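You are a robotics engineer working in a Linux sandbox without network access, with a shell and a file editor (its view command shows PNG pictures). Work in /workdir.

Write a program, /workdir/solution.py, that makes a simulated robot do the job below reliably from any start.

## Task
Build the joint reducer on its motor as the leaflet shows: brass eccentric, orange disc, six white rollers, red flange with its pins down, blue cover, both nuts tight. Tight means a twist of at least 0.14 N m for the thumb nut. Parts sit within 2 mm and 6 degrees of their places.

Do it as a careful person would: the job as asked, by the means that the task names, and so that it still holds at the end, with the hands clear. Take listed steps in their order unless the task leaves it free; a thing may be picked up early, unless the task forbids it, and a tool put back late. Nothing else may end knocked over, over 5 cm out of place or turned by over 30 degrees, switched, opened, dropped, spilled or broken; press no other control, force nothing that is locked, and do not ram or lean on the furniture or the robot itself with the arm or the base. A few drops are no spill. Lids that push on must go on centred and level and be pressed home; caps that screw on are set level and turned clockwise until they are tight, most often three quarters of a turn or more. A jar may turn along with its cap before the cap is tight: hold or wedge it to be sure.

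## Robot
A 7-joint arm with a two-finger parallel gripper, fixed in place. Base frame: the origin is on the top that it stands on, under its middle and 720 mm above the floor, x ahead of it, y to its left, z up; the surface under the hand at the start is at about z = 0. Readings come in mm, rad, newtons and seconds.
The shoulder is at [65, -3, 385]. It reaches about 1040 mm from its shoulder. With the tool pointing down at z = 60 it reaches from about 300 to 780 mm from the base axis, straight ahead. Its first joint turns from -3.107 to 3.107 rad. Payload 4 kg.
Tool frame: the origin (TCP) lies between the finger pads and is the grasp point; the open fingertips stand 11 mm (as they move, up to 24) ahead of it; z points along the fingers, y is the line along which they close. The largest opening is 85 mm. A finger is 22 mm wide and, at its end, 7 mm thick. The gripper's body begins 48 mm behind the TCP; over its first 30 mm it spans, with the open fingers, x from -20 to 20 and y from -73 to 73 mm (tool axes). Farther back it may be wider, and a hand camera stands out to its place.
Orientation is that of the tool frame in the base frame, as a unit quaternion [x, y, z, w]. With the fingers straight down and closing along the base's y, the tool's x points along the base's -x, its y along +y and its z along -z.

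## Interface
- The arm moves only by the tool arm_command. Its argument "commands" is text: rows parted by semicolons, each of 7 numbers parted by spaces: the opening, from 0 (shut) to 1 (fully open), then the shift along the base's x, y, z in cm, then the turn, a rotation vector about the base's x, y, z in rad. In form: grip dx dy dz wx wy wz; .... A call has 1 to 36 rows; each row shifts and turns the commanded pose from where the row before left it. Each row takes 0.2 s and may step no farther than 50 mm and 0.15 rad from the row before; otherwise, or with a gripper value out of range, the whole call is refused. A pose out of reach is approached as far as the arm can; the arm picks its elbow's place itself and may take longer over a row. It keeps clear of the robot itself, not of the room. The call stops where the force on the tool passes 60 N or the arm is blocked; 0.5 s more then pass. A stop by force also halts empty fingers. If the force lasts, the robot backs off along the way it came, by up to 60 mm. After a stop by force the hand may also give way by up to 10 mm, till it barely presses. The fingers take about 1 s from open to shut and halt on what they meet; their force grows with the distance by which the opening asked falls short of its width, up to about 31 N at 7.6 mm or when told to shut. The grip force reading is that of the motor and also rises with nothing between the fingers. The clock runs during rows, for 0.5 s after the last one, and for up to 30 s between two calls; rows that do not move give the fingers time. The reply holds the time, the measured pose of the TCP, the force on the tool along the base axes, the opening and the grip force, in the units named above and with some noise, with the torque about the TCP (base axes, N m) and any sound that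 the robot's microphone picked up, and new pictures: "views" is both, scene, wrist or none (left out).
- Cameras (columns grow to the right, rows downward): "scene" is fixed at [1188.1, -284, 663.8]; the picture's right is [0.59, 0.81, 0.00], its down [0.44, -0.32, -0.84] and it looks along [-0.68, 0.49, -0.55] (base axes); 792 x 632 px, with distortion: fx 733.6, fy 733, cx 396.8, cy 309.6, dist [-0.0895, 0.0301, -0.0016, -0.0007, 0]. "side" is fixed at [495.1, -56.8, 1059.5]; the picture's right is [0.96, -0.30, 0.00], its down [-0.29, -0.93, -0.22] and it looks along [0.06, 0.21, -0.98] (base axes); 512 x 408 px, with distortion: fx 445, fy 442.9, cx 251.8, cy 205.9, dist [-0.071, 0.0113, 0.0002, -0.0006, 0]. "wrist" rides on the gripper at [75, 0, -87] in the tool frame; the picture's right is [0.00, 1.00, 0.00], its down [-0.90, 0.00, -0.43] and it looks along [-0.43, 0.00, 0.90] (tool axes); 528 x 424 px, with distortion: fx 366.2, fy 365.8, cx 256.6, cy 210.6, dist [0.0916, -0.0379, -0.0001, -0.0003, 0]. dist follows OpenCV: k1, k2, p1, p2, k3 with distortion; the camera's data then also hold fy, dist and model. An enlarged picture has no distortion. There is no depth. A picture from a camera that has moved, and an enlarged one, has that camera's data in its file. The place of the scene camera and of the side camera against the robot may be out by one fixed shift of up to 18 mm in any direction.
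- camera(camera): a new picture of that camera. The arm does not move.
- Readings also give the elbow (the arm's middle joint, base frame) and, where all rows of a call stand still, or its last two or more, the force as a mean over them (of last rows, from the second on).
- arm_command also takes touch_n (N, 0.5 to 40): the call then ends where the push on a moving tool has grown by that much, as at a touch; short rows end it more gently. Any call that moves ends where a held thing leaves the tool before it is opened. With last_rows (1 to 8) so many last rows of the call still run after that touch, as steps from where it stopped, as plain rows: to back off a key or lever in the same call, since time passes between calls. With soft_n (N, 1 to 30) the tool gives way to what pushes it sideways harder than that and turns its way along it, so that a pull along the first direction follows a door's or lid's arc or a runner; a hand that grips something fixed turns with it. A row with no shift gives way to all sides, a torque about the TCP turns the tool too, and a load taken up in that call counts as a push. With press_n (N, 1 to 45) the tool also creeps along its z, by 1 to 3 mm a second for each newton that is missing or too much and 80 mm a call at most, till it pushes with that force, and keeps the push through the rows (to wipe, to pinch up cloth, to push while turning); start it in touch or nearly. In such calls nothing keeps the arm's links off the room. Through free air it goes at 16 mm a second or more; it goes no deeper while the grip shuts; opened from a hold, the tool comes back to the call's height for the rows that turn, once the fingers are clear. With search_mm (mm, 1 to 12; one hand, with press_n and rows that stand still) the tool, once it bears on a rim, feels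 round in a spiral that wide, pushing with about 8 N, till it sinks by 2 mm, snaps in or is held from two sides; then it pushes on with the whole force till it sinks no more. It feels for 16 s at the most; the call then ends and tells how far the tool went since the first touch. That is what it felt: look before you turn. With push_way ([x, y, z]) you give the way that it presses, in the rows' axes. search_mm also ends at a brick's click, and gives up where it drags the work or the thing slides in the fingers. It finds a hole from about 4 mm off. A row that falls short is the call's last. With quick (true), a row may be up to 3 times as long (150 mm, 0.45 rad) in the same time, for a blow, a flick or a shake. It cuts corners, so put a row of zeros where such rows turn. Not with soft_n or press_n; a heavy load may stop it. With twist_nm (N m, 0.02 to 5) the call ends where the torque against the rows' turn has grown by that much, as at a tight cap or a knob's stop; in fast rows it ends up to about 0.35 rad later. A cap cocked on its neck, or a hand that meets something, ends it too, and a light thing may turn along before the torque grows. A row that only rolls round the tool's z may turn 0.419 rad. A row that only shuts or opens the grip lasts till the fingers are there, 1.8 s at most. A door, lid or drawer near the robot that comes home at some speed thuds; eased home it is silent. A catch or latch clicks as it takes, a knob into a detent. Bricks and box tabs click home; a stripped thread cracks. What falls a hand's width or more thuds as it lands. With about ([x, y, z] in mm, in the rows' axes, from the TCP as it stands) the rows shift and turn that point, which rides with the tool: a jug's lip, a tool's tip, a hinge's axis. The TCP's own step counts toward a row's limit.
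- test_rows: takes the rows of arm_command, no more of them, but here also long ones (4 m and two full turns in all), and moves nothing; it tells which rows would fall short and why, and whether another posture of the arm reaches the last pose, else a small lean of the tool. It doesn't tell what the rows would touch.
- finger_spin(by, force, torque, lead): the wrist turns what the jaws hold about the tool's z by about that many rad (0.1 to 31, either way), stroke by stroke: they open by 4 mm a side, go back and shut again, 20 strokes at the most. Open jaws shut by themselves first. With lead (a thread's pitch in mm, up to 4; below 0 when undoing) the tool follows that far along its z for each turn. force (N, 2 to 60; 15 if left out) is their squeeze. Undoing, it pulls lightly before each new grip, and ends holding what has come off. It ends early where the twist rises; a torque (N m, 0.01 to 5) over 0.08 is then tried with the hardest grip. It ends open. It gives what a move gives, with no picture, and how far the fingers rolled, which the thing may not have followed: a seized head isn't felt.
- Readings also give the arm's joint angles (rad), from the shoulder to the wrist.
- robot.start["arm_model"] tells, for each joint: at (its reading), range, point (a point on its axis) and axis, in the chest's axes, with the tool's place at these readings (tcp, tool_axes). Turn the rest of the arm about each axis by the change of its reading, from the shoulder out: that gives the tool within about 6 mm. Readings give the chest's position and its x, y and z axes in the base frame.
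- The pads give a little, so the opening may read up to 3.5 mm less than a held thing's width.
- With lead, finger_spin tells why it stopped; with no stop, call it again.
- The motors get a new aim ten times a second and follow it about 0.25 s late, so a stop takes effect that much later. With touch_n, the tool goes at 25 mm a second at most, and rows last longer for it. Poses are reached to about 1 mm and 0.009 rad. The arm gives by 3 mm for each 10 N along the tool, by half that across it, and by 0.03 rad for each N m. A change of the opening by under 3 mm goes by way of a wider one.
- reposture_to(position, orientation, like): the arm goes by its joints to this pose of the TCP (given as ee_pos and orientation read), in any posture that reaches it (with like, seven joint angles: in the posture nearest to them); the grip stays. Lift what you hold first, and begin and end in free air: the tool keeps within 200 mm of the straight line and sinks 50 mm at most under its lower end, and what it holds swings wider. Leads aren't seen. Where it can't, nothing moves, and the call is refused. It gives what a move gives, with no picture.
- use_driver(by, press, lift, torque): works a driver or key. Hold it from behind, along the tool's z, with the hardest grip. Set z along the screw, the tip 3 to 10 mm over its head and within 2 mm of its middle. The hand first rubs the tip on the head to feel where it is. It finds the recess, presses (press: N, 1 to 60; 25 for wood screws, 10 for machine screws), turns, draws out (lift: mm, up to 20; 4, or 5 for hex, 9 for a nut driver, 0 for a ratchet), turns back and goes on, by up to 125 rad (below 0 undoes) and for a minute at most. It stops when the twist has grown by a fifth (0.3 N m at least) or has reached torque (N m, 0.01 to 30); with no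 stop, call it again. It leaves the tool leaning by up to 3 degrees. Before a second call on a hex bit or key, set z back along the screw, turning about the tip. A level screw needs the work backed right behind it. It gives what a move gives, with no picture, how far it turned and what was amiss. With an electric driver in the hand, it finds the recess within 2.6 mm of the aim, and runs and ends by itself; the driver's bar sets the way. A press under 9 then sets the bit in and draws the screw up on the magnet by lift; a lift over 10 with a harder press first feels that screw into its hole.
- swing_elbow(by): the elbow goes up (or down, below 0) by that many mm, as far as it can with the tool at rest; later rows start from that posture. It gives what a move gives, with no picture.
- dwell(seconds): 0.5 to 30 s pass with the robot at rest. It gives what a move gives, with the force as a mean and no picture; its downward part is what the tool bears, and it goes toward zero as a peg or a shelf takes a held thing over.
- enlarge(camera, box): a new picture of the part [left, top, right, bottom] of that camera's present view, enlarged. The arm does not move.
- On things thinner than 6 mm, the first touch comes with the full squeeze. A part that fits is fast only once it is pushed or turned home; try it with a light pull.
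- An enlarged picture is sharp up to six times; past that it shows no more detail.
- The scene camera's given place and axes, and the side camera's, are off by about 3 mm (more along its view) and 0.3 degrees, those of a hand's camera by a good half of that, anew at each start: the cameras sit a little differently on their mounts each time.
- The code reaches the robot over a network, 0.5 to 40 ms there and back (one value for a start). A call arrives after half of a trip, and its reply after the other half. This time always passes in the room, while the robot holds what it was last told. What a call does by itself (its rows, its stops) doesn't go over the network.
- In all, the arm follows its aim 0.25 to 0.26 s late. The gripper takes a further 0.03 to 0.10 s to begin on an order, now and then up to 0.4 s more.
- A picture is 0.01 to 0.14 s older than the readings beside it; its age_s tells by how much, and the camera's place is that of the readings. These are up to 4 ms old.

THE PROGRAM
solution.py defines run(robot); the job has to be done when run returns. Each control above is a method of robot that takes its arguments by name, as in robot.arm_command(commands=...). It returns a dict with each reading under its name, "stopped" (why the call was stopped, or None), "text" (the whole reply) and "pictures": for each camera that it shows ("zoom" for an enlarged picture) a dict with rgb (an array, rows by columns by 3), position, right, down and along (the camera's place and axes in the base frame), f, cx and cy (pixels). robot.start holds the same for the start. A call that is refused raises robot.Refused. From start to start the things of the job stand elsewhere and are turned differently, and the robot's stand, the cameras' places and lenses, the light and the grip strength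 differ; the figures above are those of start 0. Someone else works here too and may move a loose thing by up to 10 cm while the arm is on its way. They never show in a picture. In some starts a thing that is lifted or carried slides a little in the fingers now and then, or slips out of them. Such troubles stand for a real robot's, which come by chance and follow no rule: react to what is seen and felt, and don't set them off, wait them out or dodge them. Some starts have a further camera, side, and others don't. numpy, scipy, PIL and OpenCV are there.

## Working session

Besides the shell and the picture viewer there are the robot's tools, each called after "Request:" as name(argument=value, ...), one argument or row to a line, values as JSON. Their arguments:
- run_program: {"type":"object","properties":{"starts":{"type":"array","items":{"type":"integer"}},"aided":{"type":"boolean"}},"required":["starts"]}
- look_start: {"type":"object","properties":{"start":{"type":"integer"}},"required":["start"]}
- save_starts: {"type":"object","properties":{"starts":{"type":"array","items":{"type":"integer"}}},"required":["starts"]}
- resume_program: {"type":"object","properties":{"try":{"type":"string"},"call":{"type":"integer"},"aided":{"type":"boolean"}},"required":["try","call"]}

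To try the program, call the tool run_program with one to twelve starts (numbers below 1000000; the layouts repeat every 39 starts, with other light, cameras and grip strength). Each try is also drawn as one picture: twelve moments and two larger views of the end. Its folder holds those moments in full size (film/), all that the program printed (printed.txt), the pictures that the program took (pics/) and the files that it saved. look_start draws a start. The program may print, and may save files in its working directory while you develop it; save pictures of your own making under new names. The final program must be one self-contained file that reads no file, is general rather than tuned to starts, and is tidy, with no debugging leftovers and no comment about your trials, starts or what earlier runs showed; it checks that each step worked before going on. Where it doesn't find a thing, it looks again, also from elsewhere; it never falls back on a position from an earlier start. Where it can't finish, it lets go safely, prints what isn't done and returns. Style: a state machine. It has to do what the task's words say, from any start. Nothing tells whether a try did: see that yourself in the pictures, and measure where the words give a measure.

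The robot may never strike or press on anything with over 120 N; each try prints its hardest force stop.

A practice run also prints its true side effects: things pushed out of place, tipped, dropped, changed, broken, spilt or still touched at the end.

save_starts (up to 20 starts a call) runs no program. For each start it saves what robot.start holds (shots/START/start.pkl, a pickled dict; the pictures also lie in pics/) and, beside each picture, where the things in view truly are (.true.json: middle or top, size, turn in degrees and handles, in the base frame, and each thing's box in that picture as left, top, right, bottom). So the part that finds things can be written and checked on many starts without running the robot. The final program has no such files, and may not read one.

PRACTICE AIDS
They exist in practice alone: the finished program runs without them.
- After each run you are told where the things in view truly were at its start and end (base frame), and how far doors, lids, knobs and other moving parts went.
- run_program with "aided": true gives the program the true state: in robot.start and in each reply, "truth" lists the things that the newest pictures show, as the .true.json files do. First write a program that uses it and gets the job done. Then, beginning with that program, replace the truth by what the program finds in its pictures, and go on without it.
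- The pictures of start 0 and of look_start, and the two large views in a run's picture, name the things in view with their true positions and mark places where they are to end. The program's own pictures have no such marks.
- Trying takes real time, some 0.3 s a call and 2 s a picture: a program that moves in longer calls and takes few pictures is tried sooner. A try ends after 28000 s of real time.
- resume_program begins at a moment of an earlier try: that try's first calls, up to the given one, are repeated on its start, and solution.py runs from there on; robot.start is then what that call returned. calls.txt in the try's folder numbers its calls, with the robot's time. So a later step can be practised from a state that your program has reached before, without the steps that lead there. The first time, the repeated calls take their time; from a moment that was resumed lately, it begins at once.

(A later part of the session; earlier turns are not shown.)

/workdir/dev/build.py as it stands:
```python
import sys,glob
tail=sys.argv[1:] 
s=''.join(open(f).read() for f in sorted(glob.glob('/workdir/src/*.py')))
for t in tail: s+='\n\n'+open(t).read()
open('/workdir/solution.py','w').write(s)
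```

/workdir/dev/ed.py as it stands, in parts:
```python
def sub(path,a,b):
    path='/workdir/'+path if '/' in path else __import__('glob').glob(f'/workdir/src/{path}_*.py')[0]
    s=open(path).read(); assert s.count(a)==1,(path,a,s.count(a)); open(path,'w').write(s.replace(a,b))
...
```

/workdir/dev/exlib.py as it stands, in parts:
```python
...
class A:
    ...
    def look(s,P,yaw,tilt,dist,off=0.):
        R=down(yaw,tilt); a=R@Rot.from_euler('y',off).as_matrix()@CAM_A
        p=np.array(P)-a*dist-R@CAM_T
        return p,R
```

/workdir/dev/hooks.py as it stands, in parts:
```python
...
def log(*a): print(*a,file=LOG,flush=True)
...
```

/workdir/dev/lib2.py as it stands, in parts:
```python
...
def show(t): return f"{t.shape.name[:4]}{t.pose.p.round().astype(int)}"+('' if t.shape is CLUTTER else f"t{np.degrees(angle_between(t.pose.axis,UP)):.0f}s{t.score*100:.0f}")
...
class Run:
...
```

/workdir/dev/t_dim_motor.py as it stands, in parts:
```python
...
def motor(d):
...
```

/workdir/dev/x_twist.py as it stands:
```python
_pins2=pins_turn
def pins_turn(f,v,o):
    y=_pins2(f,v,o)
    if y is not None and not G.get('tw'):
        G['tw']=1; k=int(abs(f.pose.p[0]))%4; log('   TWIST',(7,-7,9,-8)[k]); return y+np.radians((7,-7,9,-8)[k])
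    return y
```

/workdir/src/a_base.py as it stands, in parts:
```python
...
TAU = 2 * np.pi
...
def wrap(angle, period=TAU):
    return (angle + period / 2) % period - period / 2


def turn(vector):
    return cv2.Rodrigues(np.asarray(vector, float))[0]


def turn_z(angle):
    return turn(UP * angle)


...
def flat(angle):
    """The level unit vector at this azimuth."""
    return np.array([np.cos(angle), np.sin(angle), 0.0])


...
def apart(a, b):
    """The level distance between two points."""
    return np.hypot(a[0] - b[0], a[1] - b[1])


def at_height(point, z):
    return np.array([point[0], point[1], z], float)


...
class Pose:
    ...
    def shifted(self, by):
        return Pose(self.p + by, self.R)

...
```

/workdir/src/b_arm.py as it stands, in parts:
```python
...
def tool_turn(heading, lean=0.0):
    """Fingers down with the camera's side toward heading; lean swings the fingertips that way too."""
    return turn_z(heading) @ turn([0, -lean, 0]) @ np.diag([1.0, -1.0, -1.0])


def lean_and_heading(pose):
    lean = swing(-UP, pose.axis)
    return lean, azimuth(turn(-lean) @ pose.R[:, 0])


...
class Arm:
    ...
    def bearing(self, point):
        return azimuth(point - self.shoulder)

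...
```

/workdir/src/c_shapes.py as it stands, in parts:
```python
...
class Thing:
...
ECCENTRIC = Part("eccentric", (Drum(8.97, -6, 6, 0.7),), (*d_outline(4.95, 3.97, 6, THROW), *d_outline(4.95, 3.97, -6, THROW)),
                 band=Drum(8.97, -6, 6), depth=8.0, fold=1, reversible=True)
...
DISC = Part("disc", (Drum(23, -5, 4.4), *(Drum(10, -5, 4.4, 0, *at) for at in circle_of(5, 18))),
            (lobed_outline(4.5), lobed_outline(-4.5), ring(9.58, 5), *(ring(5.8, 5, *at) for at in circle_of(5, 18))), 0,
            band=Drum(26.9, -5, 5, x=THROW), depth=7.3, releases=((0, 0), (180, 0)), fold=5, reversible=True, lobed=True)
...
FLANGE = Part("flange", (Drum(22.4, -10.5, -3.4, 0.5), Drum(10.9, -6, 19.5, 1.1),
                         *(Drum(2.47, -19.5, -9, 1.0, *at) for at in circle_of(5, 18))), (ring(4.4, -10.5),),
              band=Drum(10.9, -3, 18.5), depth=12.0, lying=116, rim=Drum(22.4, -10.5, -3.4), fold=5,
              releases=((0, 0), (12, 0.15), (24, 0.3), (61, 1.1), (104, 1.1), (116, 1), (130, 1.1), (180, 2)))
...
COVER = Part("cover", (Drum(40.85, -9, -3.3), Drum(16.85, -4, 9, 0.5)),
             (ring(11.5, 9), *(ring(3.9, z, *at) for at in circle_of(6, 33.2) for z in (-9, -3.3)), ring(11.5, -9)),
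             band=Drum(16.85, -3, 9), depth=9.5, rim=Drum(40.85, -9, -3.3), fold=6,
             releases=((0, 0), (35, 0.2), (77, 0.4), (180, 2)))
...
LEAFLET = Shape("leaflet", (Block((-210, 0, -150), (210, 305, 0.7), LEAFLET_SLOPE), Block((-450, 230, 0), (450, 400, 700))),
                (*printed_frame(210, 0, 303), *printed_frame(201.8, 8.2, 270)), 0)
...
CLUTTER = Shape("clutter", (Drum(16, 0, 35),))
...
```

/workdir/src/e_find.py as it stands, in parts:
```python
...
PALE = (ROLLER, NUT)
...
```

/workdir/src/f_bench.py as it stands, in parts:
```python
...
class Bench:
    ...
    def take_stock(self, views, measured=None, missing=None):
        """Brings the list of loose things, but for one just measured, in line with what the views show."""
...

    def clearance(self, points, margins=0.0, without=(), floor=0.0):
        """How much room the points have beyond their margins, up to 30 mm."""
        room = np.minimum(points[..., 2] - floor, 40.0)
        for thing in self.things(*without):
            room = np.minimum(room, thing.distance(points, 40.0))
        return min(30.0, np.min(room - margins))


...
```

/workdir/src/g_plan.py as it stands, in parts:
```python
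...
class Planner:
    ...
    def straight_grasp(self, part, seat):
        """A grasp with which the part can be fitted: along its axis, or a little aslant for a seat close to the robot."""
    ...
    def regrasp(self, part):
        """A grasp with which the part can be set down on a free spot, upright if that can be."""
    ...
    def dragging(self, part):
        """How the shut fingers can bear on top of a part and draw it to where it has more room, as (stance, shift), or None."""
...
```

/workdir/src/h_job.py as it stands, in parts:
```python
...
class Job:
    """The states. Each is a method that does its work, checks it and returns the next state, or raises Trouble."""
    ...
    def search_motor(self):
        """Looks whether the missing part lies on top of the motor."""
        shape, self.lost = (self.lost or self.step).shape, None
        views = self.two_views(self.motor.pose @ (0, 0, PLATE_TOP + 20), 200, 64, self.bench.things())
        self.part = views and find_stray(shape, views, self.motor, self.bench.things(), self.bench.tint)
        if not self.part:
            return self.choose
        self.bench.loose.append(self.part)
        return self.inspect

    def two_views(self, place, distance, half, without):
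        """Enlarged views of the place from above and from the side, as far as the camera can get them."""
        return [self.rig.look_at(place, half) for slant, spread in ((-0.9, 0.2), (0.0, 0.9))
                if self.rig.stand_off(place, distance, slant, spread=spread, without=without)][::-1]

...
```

```bash
cd /workdir; grep -n "\[9\]\|\[8\]\|survey\|stock\|moved" runs/036_start402/log.txt | cut -c1-420 | head -60; diff <(cut -d' ' -f1,4 runs/035_start402/calls.txt) <(cut -d' ' -f1,4 runs/036_start402/calls.txt) | head
```

```text
5:   stock + cove[826 153   8]t0s86 disc[754 338  21]t0s91 disc[ 175 -120   28]t90s85 flan[555 152  20]t0s83 ecce[387 119   6]t0s78 nut[433 427  14]t0s70 nut[529 361  13]t0s72 roll[566 103   9]t0s79 roll[695 128   9]t0s78 roll[450 379  10]t0s69 roll[640 384  10]t0s76 roll[619 143   9]t0s77 roll[654 180   9]t0s78 roll[185 310   9]t65s56 clut[245 243   0] clut[191 229   0]  - 
6:18-46 [0] survey 10s moto[575 256   0]t0s100 leaf[504 472   0]t0s80 leaf[ 44 485   0]t0s83 peg [410 266   0]t0s81 disc[755 306   0]t0s78 ground3763
84:227-230 [5] pick 0s !!! Trouble: the roller has moved
90:   stock + roll[652 316   9]t0s81 roll[589 298  16]t76s47 roll[600 286  17]t73s47  - 
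124:312-314 [8] verify 0s 
125:314-314 [8] choose 0s 
127:314-317 [8] check_eccentric 0s 
128:317-317 [8] choose 0s flan[555 153  20]t0s83
130:317-323 [8] inspect 1s 
132:323-325 [8] read_pins 0s 
133:325-325 [8] plan 0s seat=True lean0 m1.75 w22 o31 h[ 0.   0.  30.3]
135:325-333 [8] pick 0s 
137:333-335 [8] carry 1s 
138:335-339 [8] insert 0s [ 0.1  0.5 -0.2]
140:339-341 [9] verify 1s 
142:341-342 [9] check_flange 0s 
143:342-342 [9] choose 0s cove[826 153   8]t0s86
145:342-348 [9] inspect 1s 
146:348-348 [9] plan 2s seat=False lean15 m1.75 w34 o43 h[-6.8  0.  21.3]
148:348-356 [9] pick 0s 
151:356-364 [9] set_down 1s 
153:364-370 [9] inspect 1s 
154:370-370 [9] plan 1s seat=True lean0 m1.75 w34 o43 h[ 0.   0.  22.4]
156:370-381 [9] pick 0s 
158:381-383 [9] carry 1s 
159:383-390 [9] insert 0s [ 0.5 -0.2 -2.1]
58,59c58,59
< 58 enlarge
< 59 arm_command
---
> 58 arm_command
> 59 enlarge
61,62c61,62
< 61 enlarge
< 62 arm_command
---
```

```bash
cd /workdir && python3 - <<'E'
for r in ('035','036'):
    L=[l.split() for l in open(f'runs/{r}_start402/calls.txt') if l[0].isdigit()]
    out=[];t0=0
    for n,t,_,k in [l[:4] for l in L]:
        d=float(t)-t0; t0=float(t)
        c={'arm_command':'a','enlarge':'E','camera':'C','dwell':'d','reposture_to':'R','finger_spin':'S'}[k]
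        out.append((f' [{n}]' if int(n)%20==0 else '')+(f'({d:.0f})' if d>7 else '')+c)
    print(r,''.join(out))
E
sed -n 1,45p runs/036_start402/log.txt | cut -c1-200; grep -n "def find_fixtures" -B45 -A40 src/e_find.py
```

```text
035 a(8)RaCEEaCEaEEaEEaEEa [20]EEEaEEEaEEEaEEEaEEEa [40]EEEaEEE(34)aEaEC(9)aaEaaaEa [60]aEaaaaaaaaaaEaECaaEa [80]aaaEaaEaaaaaE(9)aaEaECa [100]aEaaaEaaEaaaaaaaEaEC [120]aaEaaaaaaEaaEaaaaaEE [140]EaEaECaaEaaaaEaaEaaa [160]aaEaaEaECaaEaaaaEaaE [180]aaaaaEaaEaECaaEaaaaE [200]aaEaaaaaaEaaEaECaaEa [220]aaaaaEaaEaaaaaaEaaEa [240]ECaaEaaaaaaEaaEaaaaa [260]aaaEaaEaECaaEaaaEaaE [280]aaaaaa(12)aaaEaaEaECaaEa [300]aaaEaaEaaaaaEaaEaaEa [320]ECaEaaEaaaEaaEaaa(9)aaa [340]EEaaE(11)aEEEaEC(31)aEC(31)aEC(38)aa [360]EaEC(38)aaEC(38)aaEC(38)aaEC(38)aaEa [380]EC(38)aaEC(38)aaEC(31)aEC(31)aEC(38)aaEC [400](38)aaEC(31)aEC(34)a
036 a(8)RaCEEaCEaEEaEEaEEa [20]EEEaEEEaEEEaEEEaEEEa [40]EEEaEEE(13)aEaECaaEaaaaE [60]aaEaaaaaaaEaECaaEaaa [80]aaEaaEaaaaaaE(8)aaEaECa [100]aEaaaEaaEaaaaaaaaaaE [120]aECaaEaaaaEaaEaaaaaa [140]aaEaaEaECaaEaaaaaaEa [160]aEaaaaaEaaEaECaaEaaa [180]aaaEaaEaaaaaaaaEaaEa [200]ECaaEaaaEaaEaaaaaaaa [220]aEaaEaECaaEaaEaEaEEE [240](7)aEaECaaEaaaaEaaEaaaa [260]aaaaEaaEaECaaEaaaaaE [280]aaEaaaaaaaaEaaEaECaa [300]EaaaaEaaEaaaaaEaaEaa [320]EaECaEaaEaaaEaaEaaaa [340]aEEaaEaECaaEaaaEaaEa [360]aaaaaaaEaECaaEaaaaaa [380]EaaEaaaaaaaaEaaEaECa [400]aEaaaaEaaEaaaaa(62)S(60)S(62)SaE [420]aaEaECaaEaaaEaaEaaaa [440]a(17)ad(62)S(72)S(50)SaEa
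   UNTWIST [436.5 257.8 373.6] [ 0.3  0.4 -0.4  1.5  0.2  1.3  2.4]
0-2 [0] start 0s 
2-9 [0] find_motor 4s 
9-18 [0] measure_motor 1s 
   stock + cove[826 153   8]t0s86 disc[754 338  21]t0s91 disc[ 175 -120   28]t90s85 flan[555 152  20]t0s83 ecce[387 119   6]t0s78 nut[433 427  14]t0s70 nut[529 361  13]t0s72 roll[566 103   9]t0s79 rol
18-46 [0] survey 10s moto[575 256   0]t0s100 leaf[504 472   0]t0s80 leaf[ 44 485   0]t0s83 peg [410 266   0]t0s81 disc[755 306   0]t0s78 ground3763
46-46 [0] choose 0s ecce[387 119   6]t0s78
   ident [50, 48] ecce[386 119   5]t0s79 d [-1.1 -0.4 -0.7] err[-0.1  0.9 -0.8] truetilt 0
46-51 [0] inspect 0s 
51-51 [0] plan 2s seat=False lean15 m1.24 w18 o27 h[ 6.  -0.  20.9]
   held 59 [ 6.4 -0.  21.3] d [ 0.4 -0.  -0.1] [-0.  -0.1  0.2] s0.74 w17.4 err[-0.6  0.8 -0.2] truetilt 0
51-60 [0] pick 0s 
   held 62 [ 6.5 -0.  21.2] d [ 0.1 -0.  -0.1] [-0.   0.1  0. ] s0.72 w17.4 err[-0.1  1.4 -0.2] truetilt 0
      65 arm_command {'touch_n': 3} p [454.5 110.4  28. ] w 17.4 |  stopped in row 3: the force on the tool changed by as much as was asked; the commanded pose now lies on the row's line, as far along
60-67 [0] set_down 0s 
   ident [72, 70] ecce[456 112   6]t0s73 d [ 0.6  0.1 -0.5] err[ 0.3  0.8 -0.2] truetilt 0
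67-73 [0] inspect 0s 
73-73 [0] plan 0s seat=True lean0 m1.38 w18 o27 h[ 0.   0.  21.9]
   held 82 [-0.3 -0.1 21.5] d [-0.3 -0.1 -0.1] [-0.  -0.1  1.8] s0.73 w17.6 err[ 0.5  0.6 -0. ] truetilt 0
73-83 [0] pick 0s 
   held 85 [-0.2 -0.1 21.5] d [ 0.1 -0.  -0.1] [0. 0. 1.] s0.69 w17.6 err[-0.1  1.4  0.1] truetilt 0
83-85 [0] carry 0s 
85-90 [0] insert 0s [0.1 0.5 0. ]
   verify [-0.3  0.2  0.6] yaw-0.6 s0.71 [71, 64, 14, 17, 5, -4, -5, -6, -10, -6] err[0.3 1.1 0.6] truetilt 0
90-92 [1] verify 0s 
92-92 [1] choose 0s disc[754 338  21]t0s91
   ident [97, 95] disc[754 338  22]t0s79 d [ 0.1 -0.4  0.6] err[ 1.7  1.  -0.1] truetilt 0
92-98 [1] inspect 1s 
98-98 [1] plan 0s seat=False lean15 m1.62 w54 o63 h[-14.3  -0.   14.7]
   held 105 [-14.5   0.2  14.1] d [ 0.1  0.3 -0.4] [ 0.2 -0.6  0.3] s0.71 w54.7 err[2.1 1.9 0.4] truetilt 0
98-106 [1] pick 0s 
   held 108 [-13.7  -0.   11.2] d [ 0.8 -0.2 -2.9] [ 0.1 -3.3 -0.1] s0.41 w54.3 err[ 0.8 -2.2  2.8] truetilt 1
      114 arm_command {'touch_n': 3} p [643.3  37.7  22.6] w 54.3 |  stopped in row 2: the force on the tool changed by as much as was asked; the commanded pose now lies on the row's line, as far alon
106-116 [1] set_down 0s 
   ident [121, 119] disc[639  51   5]t0s83 d [-0.9  3.  -4. ] err[-0.4 -0.7 -0.3] truetilt 0
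116-122 [1] inspect 1s 
122-122 [1] plan 0s seat=True lean0 m1.52 w54 o63 h[ 2.5 -0.  17.6]
   held 130 [ 2.4 -0.4 18.2] d [-0.2  0.2 -0.3] [-0.2 -1.  -0.4] s0.72 w54.5 err[ 0.9 -0.9  0.1] truetilt 0
122-131 [1] pick 0s 
   held 133 [ 2.5  0.2 18.1] d [ 0.1  0.6 -0.1] [0.5 0.  0. ] s0.65 w54.5 err[2.  0.7 0.2] truetilt 1
131-133 [1] carry 0s 
133-140 [1] insert 0s [ 0.6 -0.3  0.2]
   verify [-1.4  0.   1.9] yaw-0.3 s0.76 [76, 67, 12, 0, 1, -5, -1, 0, 2, 5] err[3.4 1.3 1.9] truetilt 0
140-142 [2] verify 0s 
142-142 [2] choose 0s roll[654 180   9]t0s78
35-
36-    def unpack(x):
37-        return nudged(first, np.array([x[0], x[1], 0, 0, 0, x[2]])), Pose(x[3:6], turn(x[6:]))
38-
39-    def misses(x):
40-        motor, error = unpack(x)
41-        seen = [(view.project(motor @ probes, view.stated @ error) - view.project(pose @ probes)) / view.f
42-                for view, pose in sightings]
43-        return np.concatenate([np.ravel(seen) / 0.0007, x[3:6] / (1.5, 1.5, 2.5), x[6:] / 0.003])
44-
45-    return unpack(optimize.least_squares(misses, np.zeros(9), x_scale=[1, 1, 0.01, 1, 1, 1] + [0.003] * 3, loss="soft_l1").x)
46-
47-
48-def find_oblongs(shape, corners, views, known, count, least, suits=lambda pose: True):
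49-    """Up to count things of this shape, tried with each (corner, its edge's azimuth) at the end of a straight edge."""
50-    poses, level = [], corners[0][0][2]
51-    for view in views if count else []:
52-        ends = view.on_level(view.segments, level)
53-        ends = ends[np.linalg.norm(ends[:, 0] - ends[:, 1], axis=1) > 40]
54-        for a, b in ends[~view.hidden(ends.mean(axis=1) + 3 * UP, known + view.blinds)]:
55-            for (start, end), (corner, direction) in product(((a, b), (b, a)), corners):
56-                turned = turn_z(azimuth(end - start) - direction)
57-                poses.append(Pose(start - turned @ corner, turned))
58-    poses = list(filter(suits, poses))
59-    if not poses:
60-        return []
61-    edges = shape.edges(1000 * UP)
62-    edges = edges[edges[:, 2] >= level - 0.1]
63-    points, ahead = (np.array([pose @ (edges[:, :3] + k * unit(edges[:, 3:])) for pose in poses]) for k in (0, 1))
64-    lengthwise = abs(unit(edges[:, 3:])[:, 0]) > 0.9
65-    sides = np.column_stack([lengthwise, ~lengthwise]).astype(float)
66-    support, shown = 0.0, 8.0
67-    for view in views:
68-        pixels, inside = view.project(points), view.shows(points)
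69-        normals = unit(view.project(ahead) - pixels)[..., ::-1] * (1, -1)
70-        support, shown = support + (view.agreement(pixels, normals, 2.0) * inside) @ sides, shown + inside @ sides
71-    scores, found = (support / shown).min(axis=1), []
72-    for k in np.argsort(-scores)[:60]:
73-        if len(found) < count and scores[k] > least and all(
74-                thing.distance(poses[k].p[None] + 5 * UP, 50.0)[0] > 30 for thing in known + found):
75-            thing = refine(Thing(shape, poses[k]), views, (3, 3, 0, 0, 0, 0.03), known, reaches=(4, 2.5, 1.5, 1.0))
76-            found += [thing] * int(thing.score > 0.55)
77-    return found
78-
79-
80:def find_fixtures(views, motor, known):
81-    """Those not yet known of the two leaflets, which face the motor, and the two boards."""
82-    have = [thing.shape for thing in known].count
83-    found = find_oblongs(LEAFLET, [((-210, 0, 1.5), 0), ((210, 0, 1.5), np.pi)], views, known, 2 - have(LEAFLET), 0.24,
84-                         lambda pose: (pose.inverse() @ motor.pose.p)[1] < -70)
85-    for board in (PEG_BOARD, DISC_HOLDER):
86-        x, y, z = board.solids[0].high
87-        corners = [((-x, -y, z), 0), ((-x, -y, z), np.pi / 2), ((x, -y, z), np.pi), ((x, -y, z), np.pi / 2)]
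88-        found += find_oblongs(board, corners, views, known + found, 1 - have(board), 0.42)
89-    return found
90-
91-
92-def closed_outlines(view, scale):
93-    """For each pixel, how fully edges enclose it at the distance of a small part's outline."""
94-    field_, shares = view.edge_field(0.5), []
95-    for angle in np.arange(16) * TAU / 16:
96-        across = field_ @ np.float32([np.cos(2 * angle), np.sin(2 * angle)])
97-        ends = np.round(np.outer((5.5, 14.0), flat(angle)[:2]) * scale).astype(int)
98-        reach = abs(ends).max()
99-        spoke = cv2.line(np.zeros((2 * reach + 1,) * 2, np.uint8), *(tuple(map(int, end + reach)) for end in ends), 1)
100-        shares.append(cv2.dilate(across, spoke, borderValue=0))
101-    return cv2.GaussianBlur(np.sort(shares, axis=0)[:11].mean(axis=0), (0, 0), 1.5 * scale)
102-
103-
104-HUES = {FLANGE: (-25, 25), DISC: (30, 63), ECCENTRIC: (64, 115), COVER: (-165, -105)}
105-PALE = (ROLLER, NUT)
106-VIVID = 0.38
107-TILTS = (0, 30, 52, 72, 90, 120, 150, 180)
108-
109-
110-def bench_tint(views):
111-    return np.median(np.vstack([view.tint[::8, ::8].reshape(-1, 2) for view in views]), axis=0)
112-
113-
114-def clues(view, plain, level=15.0, missing=None):
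115-    """Pixels where something stands out from the bench's plain tint, as (strength, pixel, shapes that it may have).
116-
117-    If a pale part is missing, faint clues count too.
118-    """
119-    scale, found = view.scale(view.on_level(view.size / 2, level)), []
120-    tint, light = view.tint - plain, np.log(view.smooth.mean(axis=2) - 16)
```

```bash
cd /workdir && python3 - <<'E'
import re,glob,numpy as np
n=0
for f in sorted(glob.glob('runs/0[23]*/log.txt')):
    L=[l for l in open(f) if '] survey' in l and 'moto' in l]
    if not L: continue
    l=L[-1]; n+=1
    T=re.findall(r'(\w+) ?\[\s*(-?\d+)\s+(-?\d+)\s+-?\d+\]t\d+s(\d+)',l)
    m=np.array(T[0][1:3],float); lv=[(np.array(t[1:3],float),int(t[3])) for t in T if t[0]=='leaf']
    d=[(int(np.linalg.norm(p-m)),s) for p,s in lv]
    if len(lv)!=2 or not 400<np.linalg.norm(lv[0][0]-lv[1][0])<700 or min(s for _,s in lv)<68 or len(T)!=5: print(f[5:-8],int(f.split('start')[1][:-8])%39,d,[t[0]+t[3] for t in T[1:]])
print(n)
E
sed -n 120,333p src/e_find.py
```

```text
024_start284 11 [(240, 64), (578, 83)] ['leaf64', 'leaf83', 'peg73', 'disc81']
027_start317 5 [(227, 77), (578, 64)] ['leaf77', 'peg78', 'disc75', 'leaf64']
027_start334 22 [(208, 78)] ['leaf78', 'peg79', 'disc77']
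028_start317 5 [(227, 78), (578, 67)] ['leaf78', 'peg77', 'disc74', 'leaf67']
028_start334 22 [(208, 77), (578, 64)] ['leaf77', 'peg80', 'disc77', 'leaf64']
029_start356 5 [(227, 80)] ['leaf80', 'peg79', 'disc75']
029_start373 22 [(208, 76)] ['leaf76', 'peg77', 'disc80']
030_start373 22 [(208, 74)] ['leaf74', 'peg74', 'disc79']
032_start32 32 [] ['peg67']
69
    tint, light = view.tint - plain, np.log(view.smooth.mean(axis=2) - 16)
    hue, vivid = np.degrees(np.arctan2(tint[..., 1], tint[..., 0])), np.linalg.norm(tint, axis=2) > VIVID
    for shape, (low, high) in HUES.items():
        patch = cv2.morphologyEx(np.uint8(vivid & (hue > low) & (hue < high)), cv2.MORPH_OPEN, np.ones((3, 3)))
        _, _, boxes, middles = cv2.connectedComponentsWithStats(cv2.morphologyEx(patch, cv2.MORPH_CLOSE, np.ones((7, 7))))
        for box, middle in zip(boxes[1:], middles[1:]):
            share = box[4] / (shape.size * scale) ** 2
            if 0.45 < share < 5 and np.hypot(*box[2:4]) < 4 * shape.size * scale:
                found.append((1 + shape.size / 10 + min(share, 2) / 4, middle, (shape,)))
    closed = closed_outlines(view, scale)
    inner, outer = (scale * np.vstack([circle_of(16, radius) for radius in radii]) for radii in ((2, 4, 6), (20, 26)))
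    for pixel in np.argwhere((closed == cv2.dilate(closed, np.ones((int(14 * scale),) * 2))) & (closed > 0.36))[:, ::-1]:
        strength, colour = closed[pixel[1], pixel[0]], np.median(sample(tint, pixel + inner), axis=0)
        inside, around = (sample(light, pixel + offsets, cv2.BORDER_REPLICATE) for offsets in (inner, outer))
        on_green = np.mean(sample(tint, pixel + outer) @ (-1.0, 0.8) > 0.8) > 0.25
        if on_green or (np.linalg.norm(colour) > VIVID and colour[1] > 0):
            found += [(strength / 2, pixel.astype(float), ())] * int(strength > 0.44)
        elif strength > (0.44 if np.percentile(inside, 70) > np.median(around) + 0.03 else 0.55):
            found.append((strength, pixel.astype(float), PALE))
        elif missing in PALE and inside.max() > np.median(around) - 0.1:
            found.append((strength / 2, pixel.astype(float), (missing,)))
    return found


def attitudes(shape, tilts):
    """The turns in which a part is looked for, at these tilts in degrees, and most closely as it lies on its side."""
    for tilt in [tilt for tilt in tilts if tilt <= 90 or not shape.reversible]:
        count = 36 if tilt == shape.lying else max(1, round(20 * np.sin(np.radians(tilt))))
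        yield from (turn_z(k * TAU / count) @ turn([0, np.radians(tilt), 0]) for k in range(count))


def resting(shape, turned, level, view, pixel, share=0.0):
    """The part in this turn on this level, so that the view has its middle, or a point this share higher, at the pixel."""
    heights = shape.surface @ turned[2]
    middle = view.on_level(pixel, level - heights.min() + share * heights.max())
    return Thing(shape, Pose(at_height(middle, level - heights.min()), turned))


def polished(things, views, others):
    """The likeliest of these guesses once they are fitted; standing upright counts as more likely than not."""
    fits = []
    for thing in things:
        tilt = 0.0 if is_upright(thing.pose) else 0.15
        fit = refine(thing, views, (2, 2, 1.5, tilt, tilt, 0.15), others)
        fits.append(replace(fit, shown=fit.shown * (0.9 if tilt else 1.0)))
    return likeliest(fits, 1)[0]


def match(shapes, tilts, levels, pixel, views, others):
    """The part, resting on one of the levels, that best explains the views; the first of them shows it at the pixel."""
    guesses = []
    for shape, level in product(shapes, levels):
        reach = 4 + 0.25 * shape.size
        spins = [Pose(np.zeros(3), turn_z(a)) for a in np.arange(0, TAU / shape.fold, 3 / shape.size)]
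        step, upright, tilted = max(0.8, reach / 9), [], []
        for turned in attitudes(shape, tilts):
            thing = resting(shape, turned, level, views[0], pixel, 0.3)
            if is_upright(thing.pose):
                upright += [slide(Thing(shape, thing.pose @ spin), views[:1], reach, step, others) for spin in spins]
            else:
                tilted.append(slide(thing, views[:1], reach, max(step, 1.3), others))
        guesses += likeliest(upright, 2)
        guesses += [best(slide(Thing(shape, thing.pose @ spin), views[:2], 3, step, others) for spin in spins[::2])
                    for thing in surest([slide(thing, views[:2], 4, 1.3, others) for thing in surest(tilted, 24)], 4)]
    return polished(guesses, views, others)


def rocked(part, levels, views, others):
    """The part as it is, or shifted or tipped by a little if that explains the views better."""
    pixel, cone = views[0].project(part.pose.p), ((0.0, 1), (0.15, 8), (0.3, 12), (0.45, 16))
    turns = [turn(tilt * flat(k * TAU / count)) @ part.pose.R for tilt, count in cone for k in range(count)]
    guesses = [slide(resting(part.shape, turned, level, views[0], pixel), views[:2], 4, 1.0, others) for turned in turns for level in levels]
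    return likeliest([part, polished(surest(guesses, 3), views, others)], 1)[0]


def is_upright(pose):
    return abs(pose.axis[2]) > 0.99


def identify(shapes, place, views, things, sure=0.6):
    """The part that the views show near the place: standing if that is sure enough, else in any attitude."""
    others = in_the_way(place, views, things)
    levels, pixel = levels_near(place, others), views[0].project(place)
    thing = match(shapes, (0, 180), levels, pixel, views, others)
    if thing.score < sure or thing.pose.axis[2] < 0:
        thing = match(shapes, sorted({*TILTS, *(shape.lying for shape in shapes)}), levels, pixel, views, others)
    return rocked(thing, levels, views, others) if thing.score < (0.7 if thing.shape.size > 20 else 0.5) else thing


def pins_turn(flange, view, others):
    """The yaw of an upright flange as told by its pins in a view from low down, or None where they do not show well."""
    pose = refine(flange, [view], (1.5, 1.5, 1.5, 0, 0, 0), others).pose
    turns = np.arange(36) * TAU / 36 / FLANGE.fold
    fits = [rated(Thing(FLANGE_PINS, pose.turned(UP * angle)), [view], others) for angle in turns]
    scores = ndimage.gaussian_filter1d([fit.score for fit in fits], 0.7, mode="wrap")
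    rival = scores[abs(wrap(turns - turns[scores.argmax()], TAU / FLANGE.fold)) > 0.2].max()
    if scores.max() < rival + 0.12:
        return None
    return refine(Thing(FLANGE, fits[scores.argmax()].pose), [view], (0.5, 0.5, 0.5, 0, 0, 0.05), others, (0.6, 0.4, 0.3)).pose.yaw


def eccentric_turn(eccentric, view, others):
    """How far the fitted eccentric has turned, told by the dark hole in its top, or None where that does not show well."""
    shaft, top = Pose(np.array([THROW, 0, 0])), eccentric.pose @ (0, 0, 6)
    light, moves = np.log(view.smooth[..., 1] - 16), view.project(top + level_shifts(1.3, 0.07)) - view.project(top)
    angles, contrasts = np.linspace(-0.38, 0.38, 77), []
    for angle in angles:
        _, pixels, normals, weights = view.outline(Thing(D_HOLE, eccentric.pose @ shaft.turned(UP * angle) @ shaft.inverse()), others)
        if len(pixels) < 10:
            return None
        outside, inside = (sample(light, pixels + moves[:, None] + side * normals) for side in (-0.8, 0.8))
        contrasts.append((np.tanh((outside - inside) / 0.5) @ weights).max() / weights.sum())
    contrasts = ndimage.gaussian_filter1d(contrasts, 2, mode="nearest")
    return angles[contrasts.argmax()] if contrasts.max() > 0.3 else None


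def disc_turn(disc, view, others):
    """How far the fitted disc has turned, told by its lobes; 0 where they do not show well."""
    seen = best(refine(Thing(DISC, disc.pose.turned(UP * angle)), [view], (0.5, 0.5, 0.2, 0, 0, 0.05), others) for angle in (0, -0.07, 0.07))
    return wrap(seen.pose.yaw - disc.pose.yaw) * (seen.score > 0.45)


def settled(part, things):
    """The part at the height at which it rests, if it stands upright and is measured near that."""
    foot = (part.pose @ part.shape.surface)[:, 2].min()
    sink = min((foot - level for level in levels_near(part.pose.p, things)), key=abs)
    return replace(part, pose=part.pose.shifted(-sink * UP)) if is_upright(part.pose) and abs(sink) < 1.6 else part


def toppled(part):
    """Where a part that is let go aslant comes to stand as it tips about its lowest point, if it does."""
    if part.shape.handlings(part.pose) >= 1 or is_upright(part.pose):
        return part
    foot = min(part.pose @ part.shape.surface, key=lambda point: point[2])
    return replace(part, pose=Pose(foot, turn(swing(part.pose.axis, UP * np.sign(part.pose.axis[2])))) @ part.pose.shifted(-foot))


def in_the_way(place, views, things):
    """Those of the things that may hide something near the place from the views."""
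    sights = np.vstack([place + np.outer(np.arange(0, 200, 20), unit(view.camera.p - place)) for view in views])
    return [thing for thing in things if thing.distance(sights, 60.0).min() < 55]


def levels_near(place, things):
    """The heights on which something at this place may rest."""
    columns = np.array([(place[0] + x, place[1] + y, 0.0) for x, y in [(0, 0), *circle_of(6, 7.0)]])
    heights = np.arange(0.5, max(24, place[2]))
    points = columns[:, None] + np.outer(heights, UP)
    solid = np.any([np.zeros(points.shape[:2], bool)] + [thing.distance(points, 1.0) < 0 for thing in things], axis=0)
    tops = {float(top) for top in (solid * (heights + 0.5)).max(axis=1)}
    return sorted(top for top in tops if place[2] - 45 < top < heights[-1] - 1) or [0.0]


def jammed(part, things):
    """Whether a part at this pose would be inside one of the things."""
    return any(thing.distance(part.pose @ part.shape.surface, 0.0).min() < -2.5 for thing in things)


def find_parts(views, known, plain, missing=None):
    """The parts that the views show on the bench beside the known things, and clutter where it is something else."""
    found, tried = [], []
    fixtures = [thing for thing in known if not isinstance(thing.shape, Part) and thing.shape is not CLUTTER]
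    bearers = [thing for thing in known if thing.shape in (DISC, COVER) and missing in PALE]
    small = [thing for thing in known if thing not in fixtures]
    small += [Thing(thing.shape.knobs, thing.pose) for thing in fixtures if thing.shape.knobs.solids]
    every = [(view, *clue) for view in views for clue in clues(view, plain, missing=missing)]
    for view, _, pixel, shapes in sorted(every, key=lambda clue: -clue[1]):
        place, sight = view.on_level(pixel, 22.0), np.array([view.on_level(pixel, z) for z in range(6, 45, 3)])
        pale = bool(shapes) and shapes[0] in PALE
        alike = [thing for thing in small + found if (thing not in bearers if pale else not shapes or thing.shape in shapes)]
        if (np.linalg.norm(place) > 1060 or view.hidden(place[None], fixtures + view.blinds)[0]
                or any(thing.distance(sight, 9.0).min() < 2.5 for thing in alike)
                or sum(apart(place, other) < 12 for other, kind in tried if kind == shapes) >= 2):
            continue
        tried.append((place, shapes))
        showing = [other for other in views if other is not view and other.shows(place, 12)
                   and not other.hidden(place[None], fixtures + other.blinds)[0]]
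        showing = [view] + sorted(showing, key=lambda other: -unit(other.camera.p - place)[2])[:3]
        thing = identify(shapes, place, showing, known + found) if shapes else None
        score, evidence = (0.4, 0.7) if pale else (0.45, 2.0)
        if thing and thing.score > score and thing.evidence > evidence * thing.shape.size:
            found += [thing] * (not jammed(thing, bearers))
        elif len(shapes) != 1 and all(other.distance(sight, 30.0).min() > 18 for other in known + found):
            found.append(Thing(CLUTTER, Pose(at_height(view.on_level(pixel, 12.0), 0))))
    return found


def find_stray(shape, views, motor, things, plain):
    """The part of this shape that the views, the first from above, show on top of the motor, or None."""
    fits = []
    for _, pixel, shapes in clues(views[0], plain, PLATE_TOP + 20, shape):
        place = views[0].on_level(pixel, PLATE_TOP + 20)
        if shape in shapes and apart(place, motor.pose.p) < 55:
            levels = np.arange(PLATE_TOP, 116, 4) if shape.size > 20 else levels_near(at_height(place, 116), things)
            fit = match((shape,), (15, *TILTS), levels, pixel, views, things)
            if fit.score > 0.4 and not (shape in PALE and jammed(fit, things)):
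                fits.append(fit)
    return max(fits, key=lambda fit: fit.evidence, default=None)


def bare_ground(views, fixtures, parts, plain):
    """Points among the things, each with how far it is to where the views show neither bare bench nor a part."""
    ticks = np.arange(-800, 801, 8.0)
    points = np.dstack([*np.meshgrid(ticks, ticks), np.zeros((len(ticks),) * 2)]).reshape(-1, 3)
    bare = np.zeros(len(points), bool)
    for view in views:
        shown = np.flatnonzero(view.shows(points) & ~bare)
        shown = shown[~view.hidden(points[shown], fixtures + view.blinds)]
        x, y = view.project(points[shown]).astype(int).T
        bare[shown] = (np.linalg.norm(view.tint[y, x] - plain, axis=1) < 0.11) | view.hidden(points[shown], parts)
    bare = cv2.medianBlur(np.uint8(bare.reshape(len(ticks), -1)), 3)
    among = cv2.convexHull(np.float32([thing.pose.p[:2] for thing in fixtures + parts]))
    return [(point, room) for point, room in zip(points, 8.0 * ndimage.distance_transform_edt(bare).ravel())
            if room > 20 and cv2.pointPolygonTest(among, point[:2].tolist(), True) > -30]
```

```bash
cd /workdir/dev && export OMP_NUM_THREADS=1 OPENBLAS_NUM_THREADS=1 && cat > t_402.py <<'E'
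from lib2 import *
R=Run('036_start402')
def fake(job,log):
    arm=job.arm
    def follow(poses,**k):
        log.append(len(poses)); arm.pose=arm.aim=poses[-1]
    arm.follow=follow; arm.twisted=lambda:False
    def grip(o): arm.opening=arm.width=o; log.append('g')
    arm.grip=grip
    job.rig.look_at=lambda *a:log.append('E(h%.0f l%.0f %s)'%(np.degrees(wrap(lean_and_heading(arm.pose)[1]-arm.bearing(arm.pose.p))),np.degrees(np.linalg.norm(lean_and_heading(arm.pose)[0])),arm.pose.p.round()))
for h in (-2,-1,0,1,2):
    job=R.job(342,'inspect'); log=[]; fake(job,log); a=job.arm; a.width=a.opening=31
    a.pose=a.aim=Pose(a.pose.p,tool_turn(a.bearing(a.pose.p)+h))
    p=job.part
    for k in range(3):
        t0=time.process_time(); job.two_views(p.pose.p,170+p.shape.size,60,[p]); log.append('| %.1f'%(time.process_time()-t0))
    print(h,*log)
print([show(t) for t in job.bench.loose])
for tilt,z in ((0,9),(180,9),(8,12),(15,16),(30,22),(90,41)):
    job=R.job(348,'plan'); p=job.part; p.pose=Pose(at_height(p.pose.p,z),turn([0,np.radians(tilt),0])); t0=time.process_time()
    s=job.planner.straight_grasp(p,job.seat) or job.planner.regrasp(p); t1=time.process_time(); d=job.planner.dragging(p)
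    print(tilt,bool(s),t1-t0,bool(d),time.process_time()-t1)
E
python3 t_402.py
```

```text
-2 10 g E(h-110 l26 [812.  95.  95.]) 16 E(h-45 l25 [800. 169. 109.]) | 0.2 16 E(h-110 l26 [812.  95.  95.]) 16 E(h-45 l25 [800. 169. 109.]) | 0.1 16 E(h-110 l26 [812.  95.  95.]) 16 E(h-45 l25 [800. 169. 109.]) | 0.1
-1 14 g E(h-110 l26 [812.  95.  95.]) 16 E(h-45 l25 [800. 169. 109.]) | 0.1 16 E(h-110 l26 [812.  95.  95.]) 16 E(h-45 l25 [800. 169. 109.]) | 0.1 16 E(h-110 l26 [812.  95.  95.]) 16 E(h-45 l25 [800. 169. 109.]) | 0.1
0 19 g E(h110 l26 [791. 202.  95.]) 16 E(h45 l25 [808. 129. 109.]) | 0.1 16 E(h110 l26 [791. 202.  95.]) 16 E(h45 l25 [808. 129. 109.]) | 0.1 16 E(h110 l26 [791. 202.  95.]) 16 E(h45 l25 [808. 129. 109.]) | 0.1
1 12 g E(h110 l26 [791. 202.  95.]) 16 E(h45 l25 [808. 129. 109.]) | 0.1 16 E(h110 l26 [791. 202.  95.]) 16 E(h45 l25 [808. 129. 109.]) | 0.1 16 E(h110 l26 [791. 202.  95.]) 16 E(h45 l25 [808. 129. 109.]) | 0.1
2 8 g E(h110 l26 [791. 202.  95.]) 16 E(h45 l25 [808. 129. 109.]) | 0.1 16 E(h110 l26 [791. 202.  95.]) 16 E(h45 l25 [808. 129. 109.]) | 0.1 16 E(h110 l26 [791. 202.  95.]) 16 E(h45 l25 [808. 129. 109.]) | 0.1
['cove[826 153   8]t0s86', 'disc[ 175 -120   28]t90s85', 'nut[434 428  14]t0s70', 'nut[529 361  13]t0s72', 'roll[185 310   9]t65s56', 'clut[245 243   0]', 'clut[191 229   0]', 'roll[589 298  16]t76s47', 'roll[600 286  17]t73s47']
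0 True 2.248516428 True 0.25474682599999987
180 True 4.8490873500000005 True 0.255368515999999
8 True 1.6705218749999986 True 0.25552568700000045
15 True 1.5488852509999997 True 0.2638498130000002
30 True 0.5234512730000009 True 0.2686638959999996
90 True 1.0619775259999997 True 0.25265484400000027
```

```bash
cd /workdir/dev && export OMP_NUM_THREADS=1 OPENBLAS_NUM_THREADS=1 && cat > t_402b.py <<'E'
from lib2 import *
R=Run('036_start402')
def fake(job,log):
    arm=job.arm
    def follow(poses,**k):
        log.append(len(poses)); arm.pose=arm.aim=poses[-1]
    arm.follow=follow; arm.twisted=lambda:False
    def grip(o): arm.opening=arm.width=o; log.append('g')
    arm.grip=grip
    job.rig.look_at=lambda *a:log.append('E(h%.0f l%.0f)'%(np.degrees(wrap(lean_and_heading(arm.pose)[1]-arm.bearing(arm.pose.p))),np.degrees(np.linalg.norm(lean_and_heading(arm.pose)[0]))))
def case(name):
    job=R.job(342,'inspect'); log=[]; fake(job,log); a=job.arm; a.width=a.opening=31; p=job.part
    if name[0]=='clutter': job.bench.loose.append(Thing(CLUTTER,Pose(at_height(p.pose.p+(*name[1],0),0))))
    if name[0]=='dup': job.bench.loose.append(Thing(COVER,p.pose.shifted((*name[1],0))))
    if name[0]=='noground': job.bench.ground=[]
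    if name[0]=='leaf':
        for ang in (name[1],):
            job.bench.fixtures.append(Thing(LEAFLET,Pose(at_height(p.pose.p,0)+name[2]*flat(ang),turn_z(ang-np.pi/2))))
    for k in range(4):
        t0=time.process_time(); job.two_views(p.pose.p,170+p.shape.size,60,[p]); log.append('| %.1f'%(time.process_time()-t0))
    t0=time.process_time(); s=job.planner.straight_grasp(p,job.seat) or job.planner.regrasp(p); t1=time.process_time(); d=job.planner.dragging(p)
    print(name,*log,' plan',bool(s),round(t1-t0),'drag',bool(d),flush=True)
from multiprocessing import Pool
with Pool(2) as P: P.map(case,[('clutter',(0,0)),('clutter',(10,0)),('clutter',(0,14)),('clutter',(-14,0)),('clutter',(25,0)),('dup',(1,1)),('dup',(8,0)),('noground',),('leaf',0,30),('leaf',0,0),('leaf',-1.57,20),('leaf',-1.57,0),('leaf',-.7,5)],1)
E
python3 t_402b.py
```

```text
('clutter', (0, 0)) 15 g E(h-109 l38) | 0.2 1 E(h-109 l38) | 0.1 1 E(h-109 l38) | 0.1 1 E(h-109 l38) | 0.1  plan True 3 drag False
('clutter', (10, 0)) 13 g E(h-110 l26) 19 E(h-63 l60) | 0.3 18 E(h-110 l26) 19 E(h-63 l60) | 0.2 18 E(h-110 l26) 19 E(h-63 l60) | 0.2 18 E(h-110 l26) 19 E(h-63 l60) | 0.3  plan False 14 drag False
('clutter', (0, 14)) 13 g E(h-110 l26) 25 E(h61 l43) | 0.2 25 E(h-110 l26) 25 E(h61 l43) | 0.2 25 E(h-110 l26) 25 E(h61 l43) | 0.2 25 E(h-110 l26) 25 E(h61 l43) | 0.2  plan False 14 drag False
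('clutter', (-14, 0)) 13 g E(h-110 l26) 1 E(h-110 l26) | 0.2 1 E(h-110 l26) 1 E(h-110 l26) | 0.1 1 E(h-110 l26) 1 E(h-110 l26) | 0.1 1 E(h-110 l26) 1 E(h-110 l26) | 0.1  plan False 14 drag False
('clutter', (25, 0)) 13 g E(h-110 l26) 16 E(h-45 l25) | 0.1 16 E(h-110 l26) 16 E(h-45 l25) | 0.1 16 E(h-110 l26) 16 E(h-45 l25) | 0.1 16 E(h-110 l26) 16 E(h-45 l25) | 0.1  plan False 15 drag False
('dup', (1, 1)) 13 g E(h-110 l26) 16 E(h-45 l25) | 0.1 16 E(h-110 l26) 16 E(h-45 l25) | 0.1 16 E(h-110 l26) 16 E(h-45 l25) | 0.1 16 E(h-110 l26) 16 E(h-45 l25) | 0.1  plan False 15 drag False
('dup', (8, 0)) 13 g E(h-110 l26) 16 E(h-45 l25) | 0.1 16 E(h-110 l26) 16 E(h-45 l25) | 0.1 16 E(h-110 l26) 16 E(h-45 l25) | 0.1 16 E(h-110 l26) 16 E(h-45 l25) | 0.1  plan False 15 drag False
('leaf', 0, 30) 13 g E(h-110 l26) 16 E(h-45 l25) | 0.1 16 E(h-110 l26) 16 E(h-45 l25) | 0.1 16 E(h-110 l26) 16 E(h-45 l25) | 0.1 16 E(h-110 l26) 16 E(h-45 l25) | 0.1  plan False 17 drag True
('noground',) 13 g E(h-110 l26) 16 E(h-45 l25) | 0.1 16 E(h-110 l26) 16 E(h-45 l25) | 0.1 16 E(h-110 l26) 16 E(h-45 l25) | 0.1 16 E(h-110 l26) 16 E(h-45 l25) | 0.1  plan False 22 drag True
('leaf', 0, 0) 13 g E(h-110 l26) 16 E(h-45 l25) | 0.1 16 E(h-110 l26) 16 E(h-45 l25) | 0.1 16 E(h-110 l26) 16 E(h-45 l25) | 0.1 16 E(h-110 l26) 16 E(h-45 l25) | 0.1  plan False 15 drag False
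('leaf', -1.57, 20) 25 g E(h110 l26) 15 E(h44 l20) | 0.1 15 E(h110 l26) 15 E(h44 l20) | 0.1 15 E(h110 l26) 15 E(h44 l20) | 0.1 15 E(h110 l26) 15 E(h44 l20) | 0.1  plan False 16 drag True
('leaf', -1.57, 0) 25 g E(h110 l26) 21 E(h-30 l25) | 0.2 21 E(h110 l26) 21 E(h-30 l25) | 0.1 21 E(h110 l26) 21 E(h-30 l25) | 0.1 21 E(h110 l26) 21 E(h-30 l25) | 0.1  plan False 16 drag False
('leaf', -0.7, 5) 25 g E(h110 l26) 17 E(h30 l25) | 0.1 17 E(h110 l26) 17 E(h30 l25) | 0.1 17 E(h110 l26) 17 E(h30 l25) | 0.1 17 E(h110 l26) 17 E(h30 l25) | 0.1  plan False 16 drag True
```

```bash
cd /workdir/dev && cat ed.py && python3 - <<'E'
from ed import *
sub('h','''        bench.loose.append(self.part)
        bench.take_stock([rig.look()], self.part)
''','''        bench.loose.append(self.part)
        bench.forget_clutter(self.part, seen.shape.size + 70 * (part.refusals > 1))
        bench.take_stock([rig.look()], self.part)
''')
sub('f','''    def clearance(self, points''','''    def forget_clutter(self, part, reach):
        """Forgets the clutter within reach of a part that is clearly seen, as it may have been that part, seen badly."""
        if part.score > 0.6:
            self.loose = [thing for thing in self.loose if thing.shape is not CLUTTER or apart(thing.pose.p, part.pose.p) > reach]

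    def clearance(self, points''')
E
cat > x_clutter.py <<'E'
_survey=Job.survey
def survey(self):
    nxt=_survey(self)
    if self.surveys==1:
        rng=np.random.default_rng(int(abs(self.motor.pose.p[0])*1000))
        for t in list(self.bench.loose):
            if t.shape in (COVER,FLANGE,DISC,ECCENTRIC) or (t.shape in PALE and rng.random()<0.3):
                c=Thing(CLUTTER,Pose(at_height(t.pose.p,0)+rng.uniform(0,22)*flat(rng.uniform(0,TAU)))); self.bench.loose.append(c); log('   FALSE',show(c),'on',show(t))
    return nxt
Job.survey=survey
E
cd .. && python3 dev/build.py dev/hooks.py dev/x_twist.py dev/x_clutter.py
```

```text
def sub(path,a,b):
    path='/workdir/'+path if '/' in path else __import__('glob').glob(f'/workdir/src/{path}_*.py')[0]
    s=open(path).read(); assert s.count(a)==1,(path,a,s.count(a)); open(path,'w').write(s.replace(a,b))
def between(path,a,b,new):
    path='/workdir/'+path if '/' in path else __import__('glob').glob(f'/workdir/src/{path}_*.py')[0]
    s=open(path).read(); i=s.index(a); j=s.index(b,i) if b else len(s); open(path,'w').write(s[:i]+new+s[j:])
```

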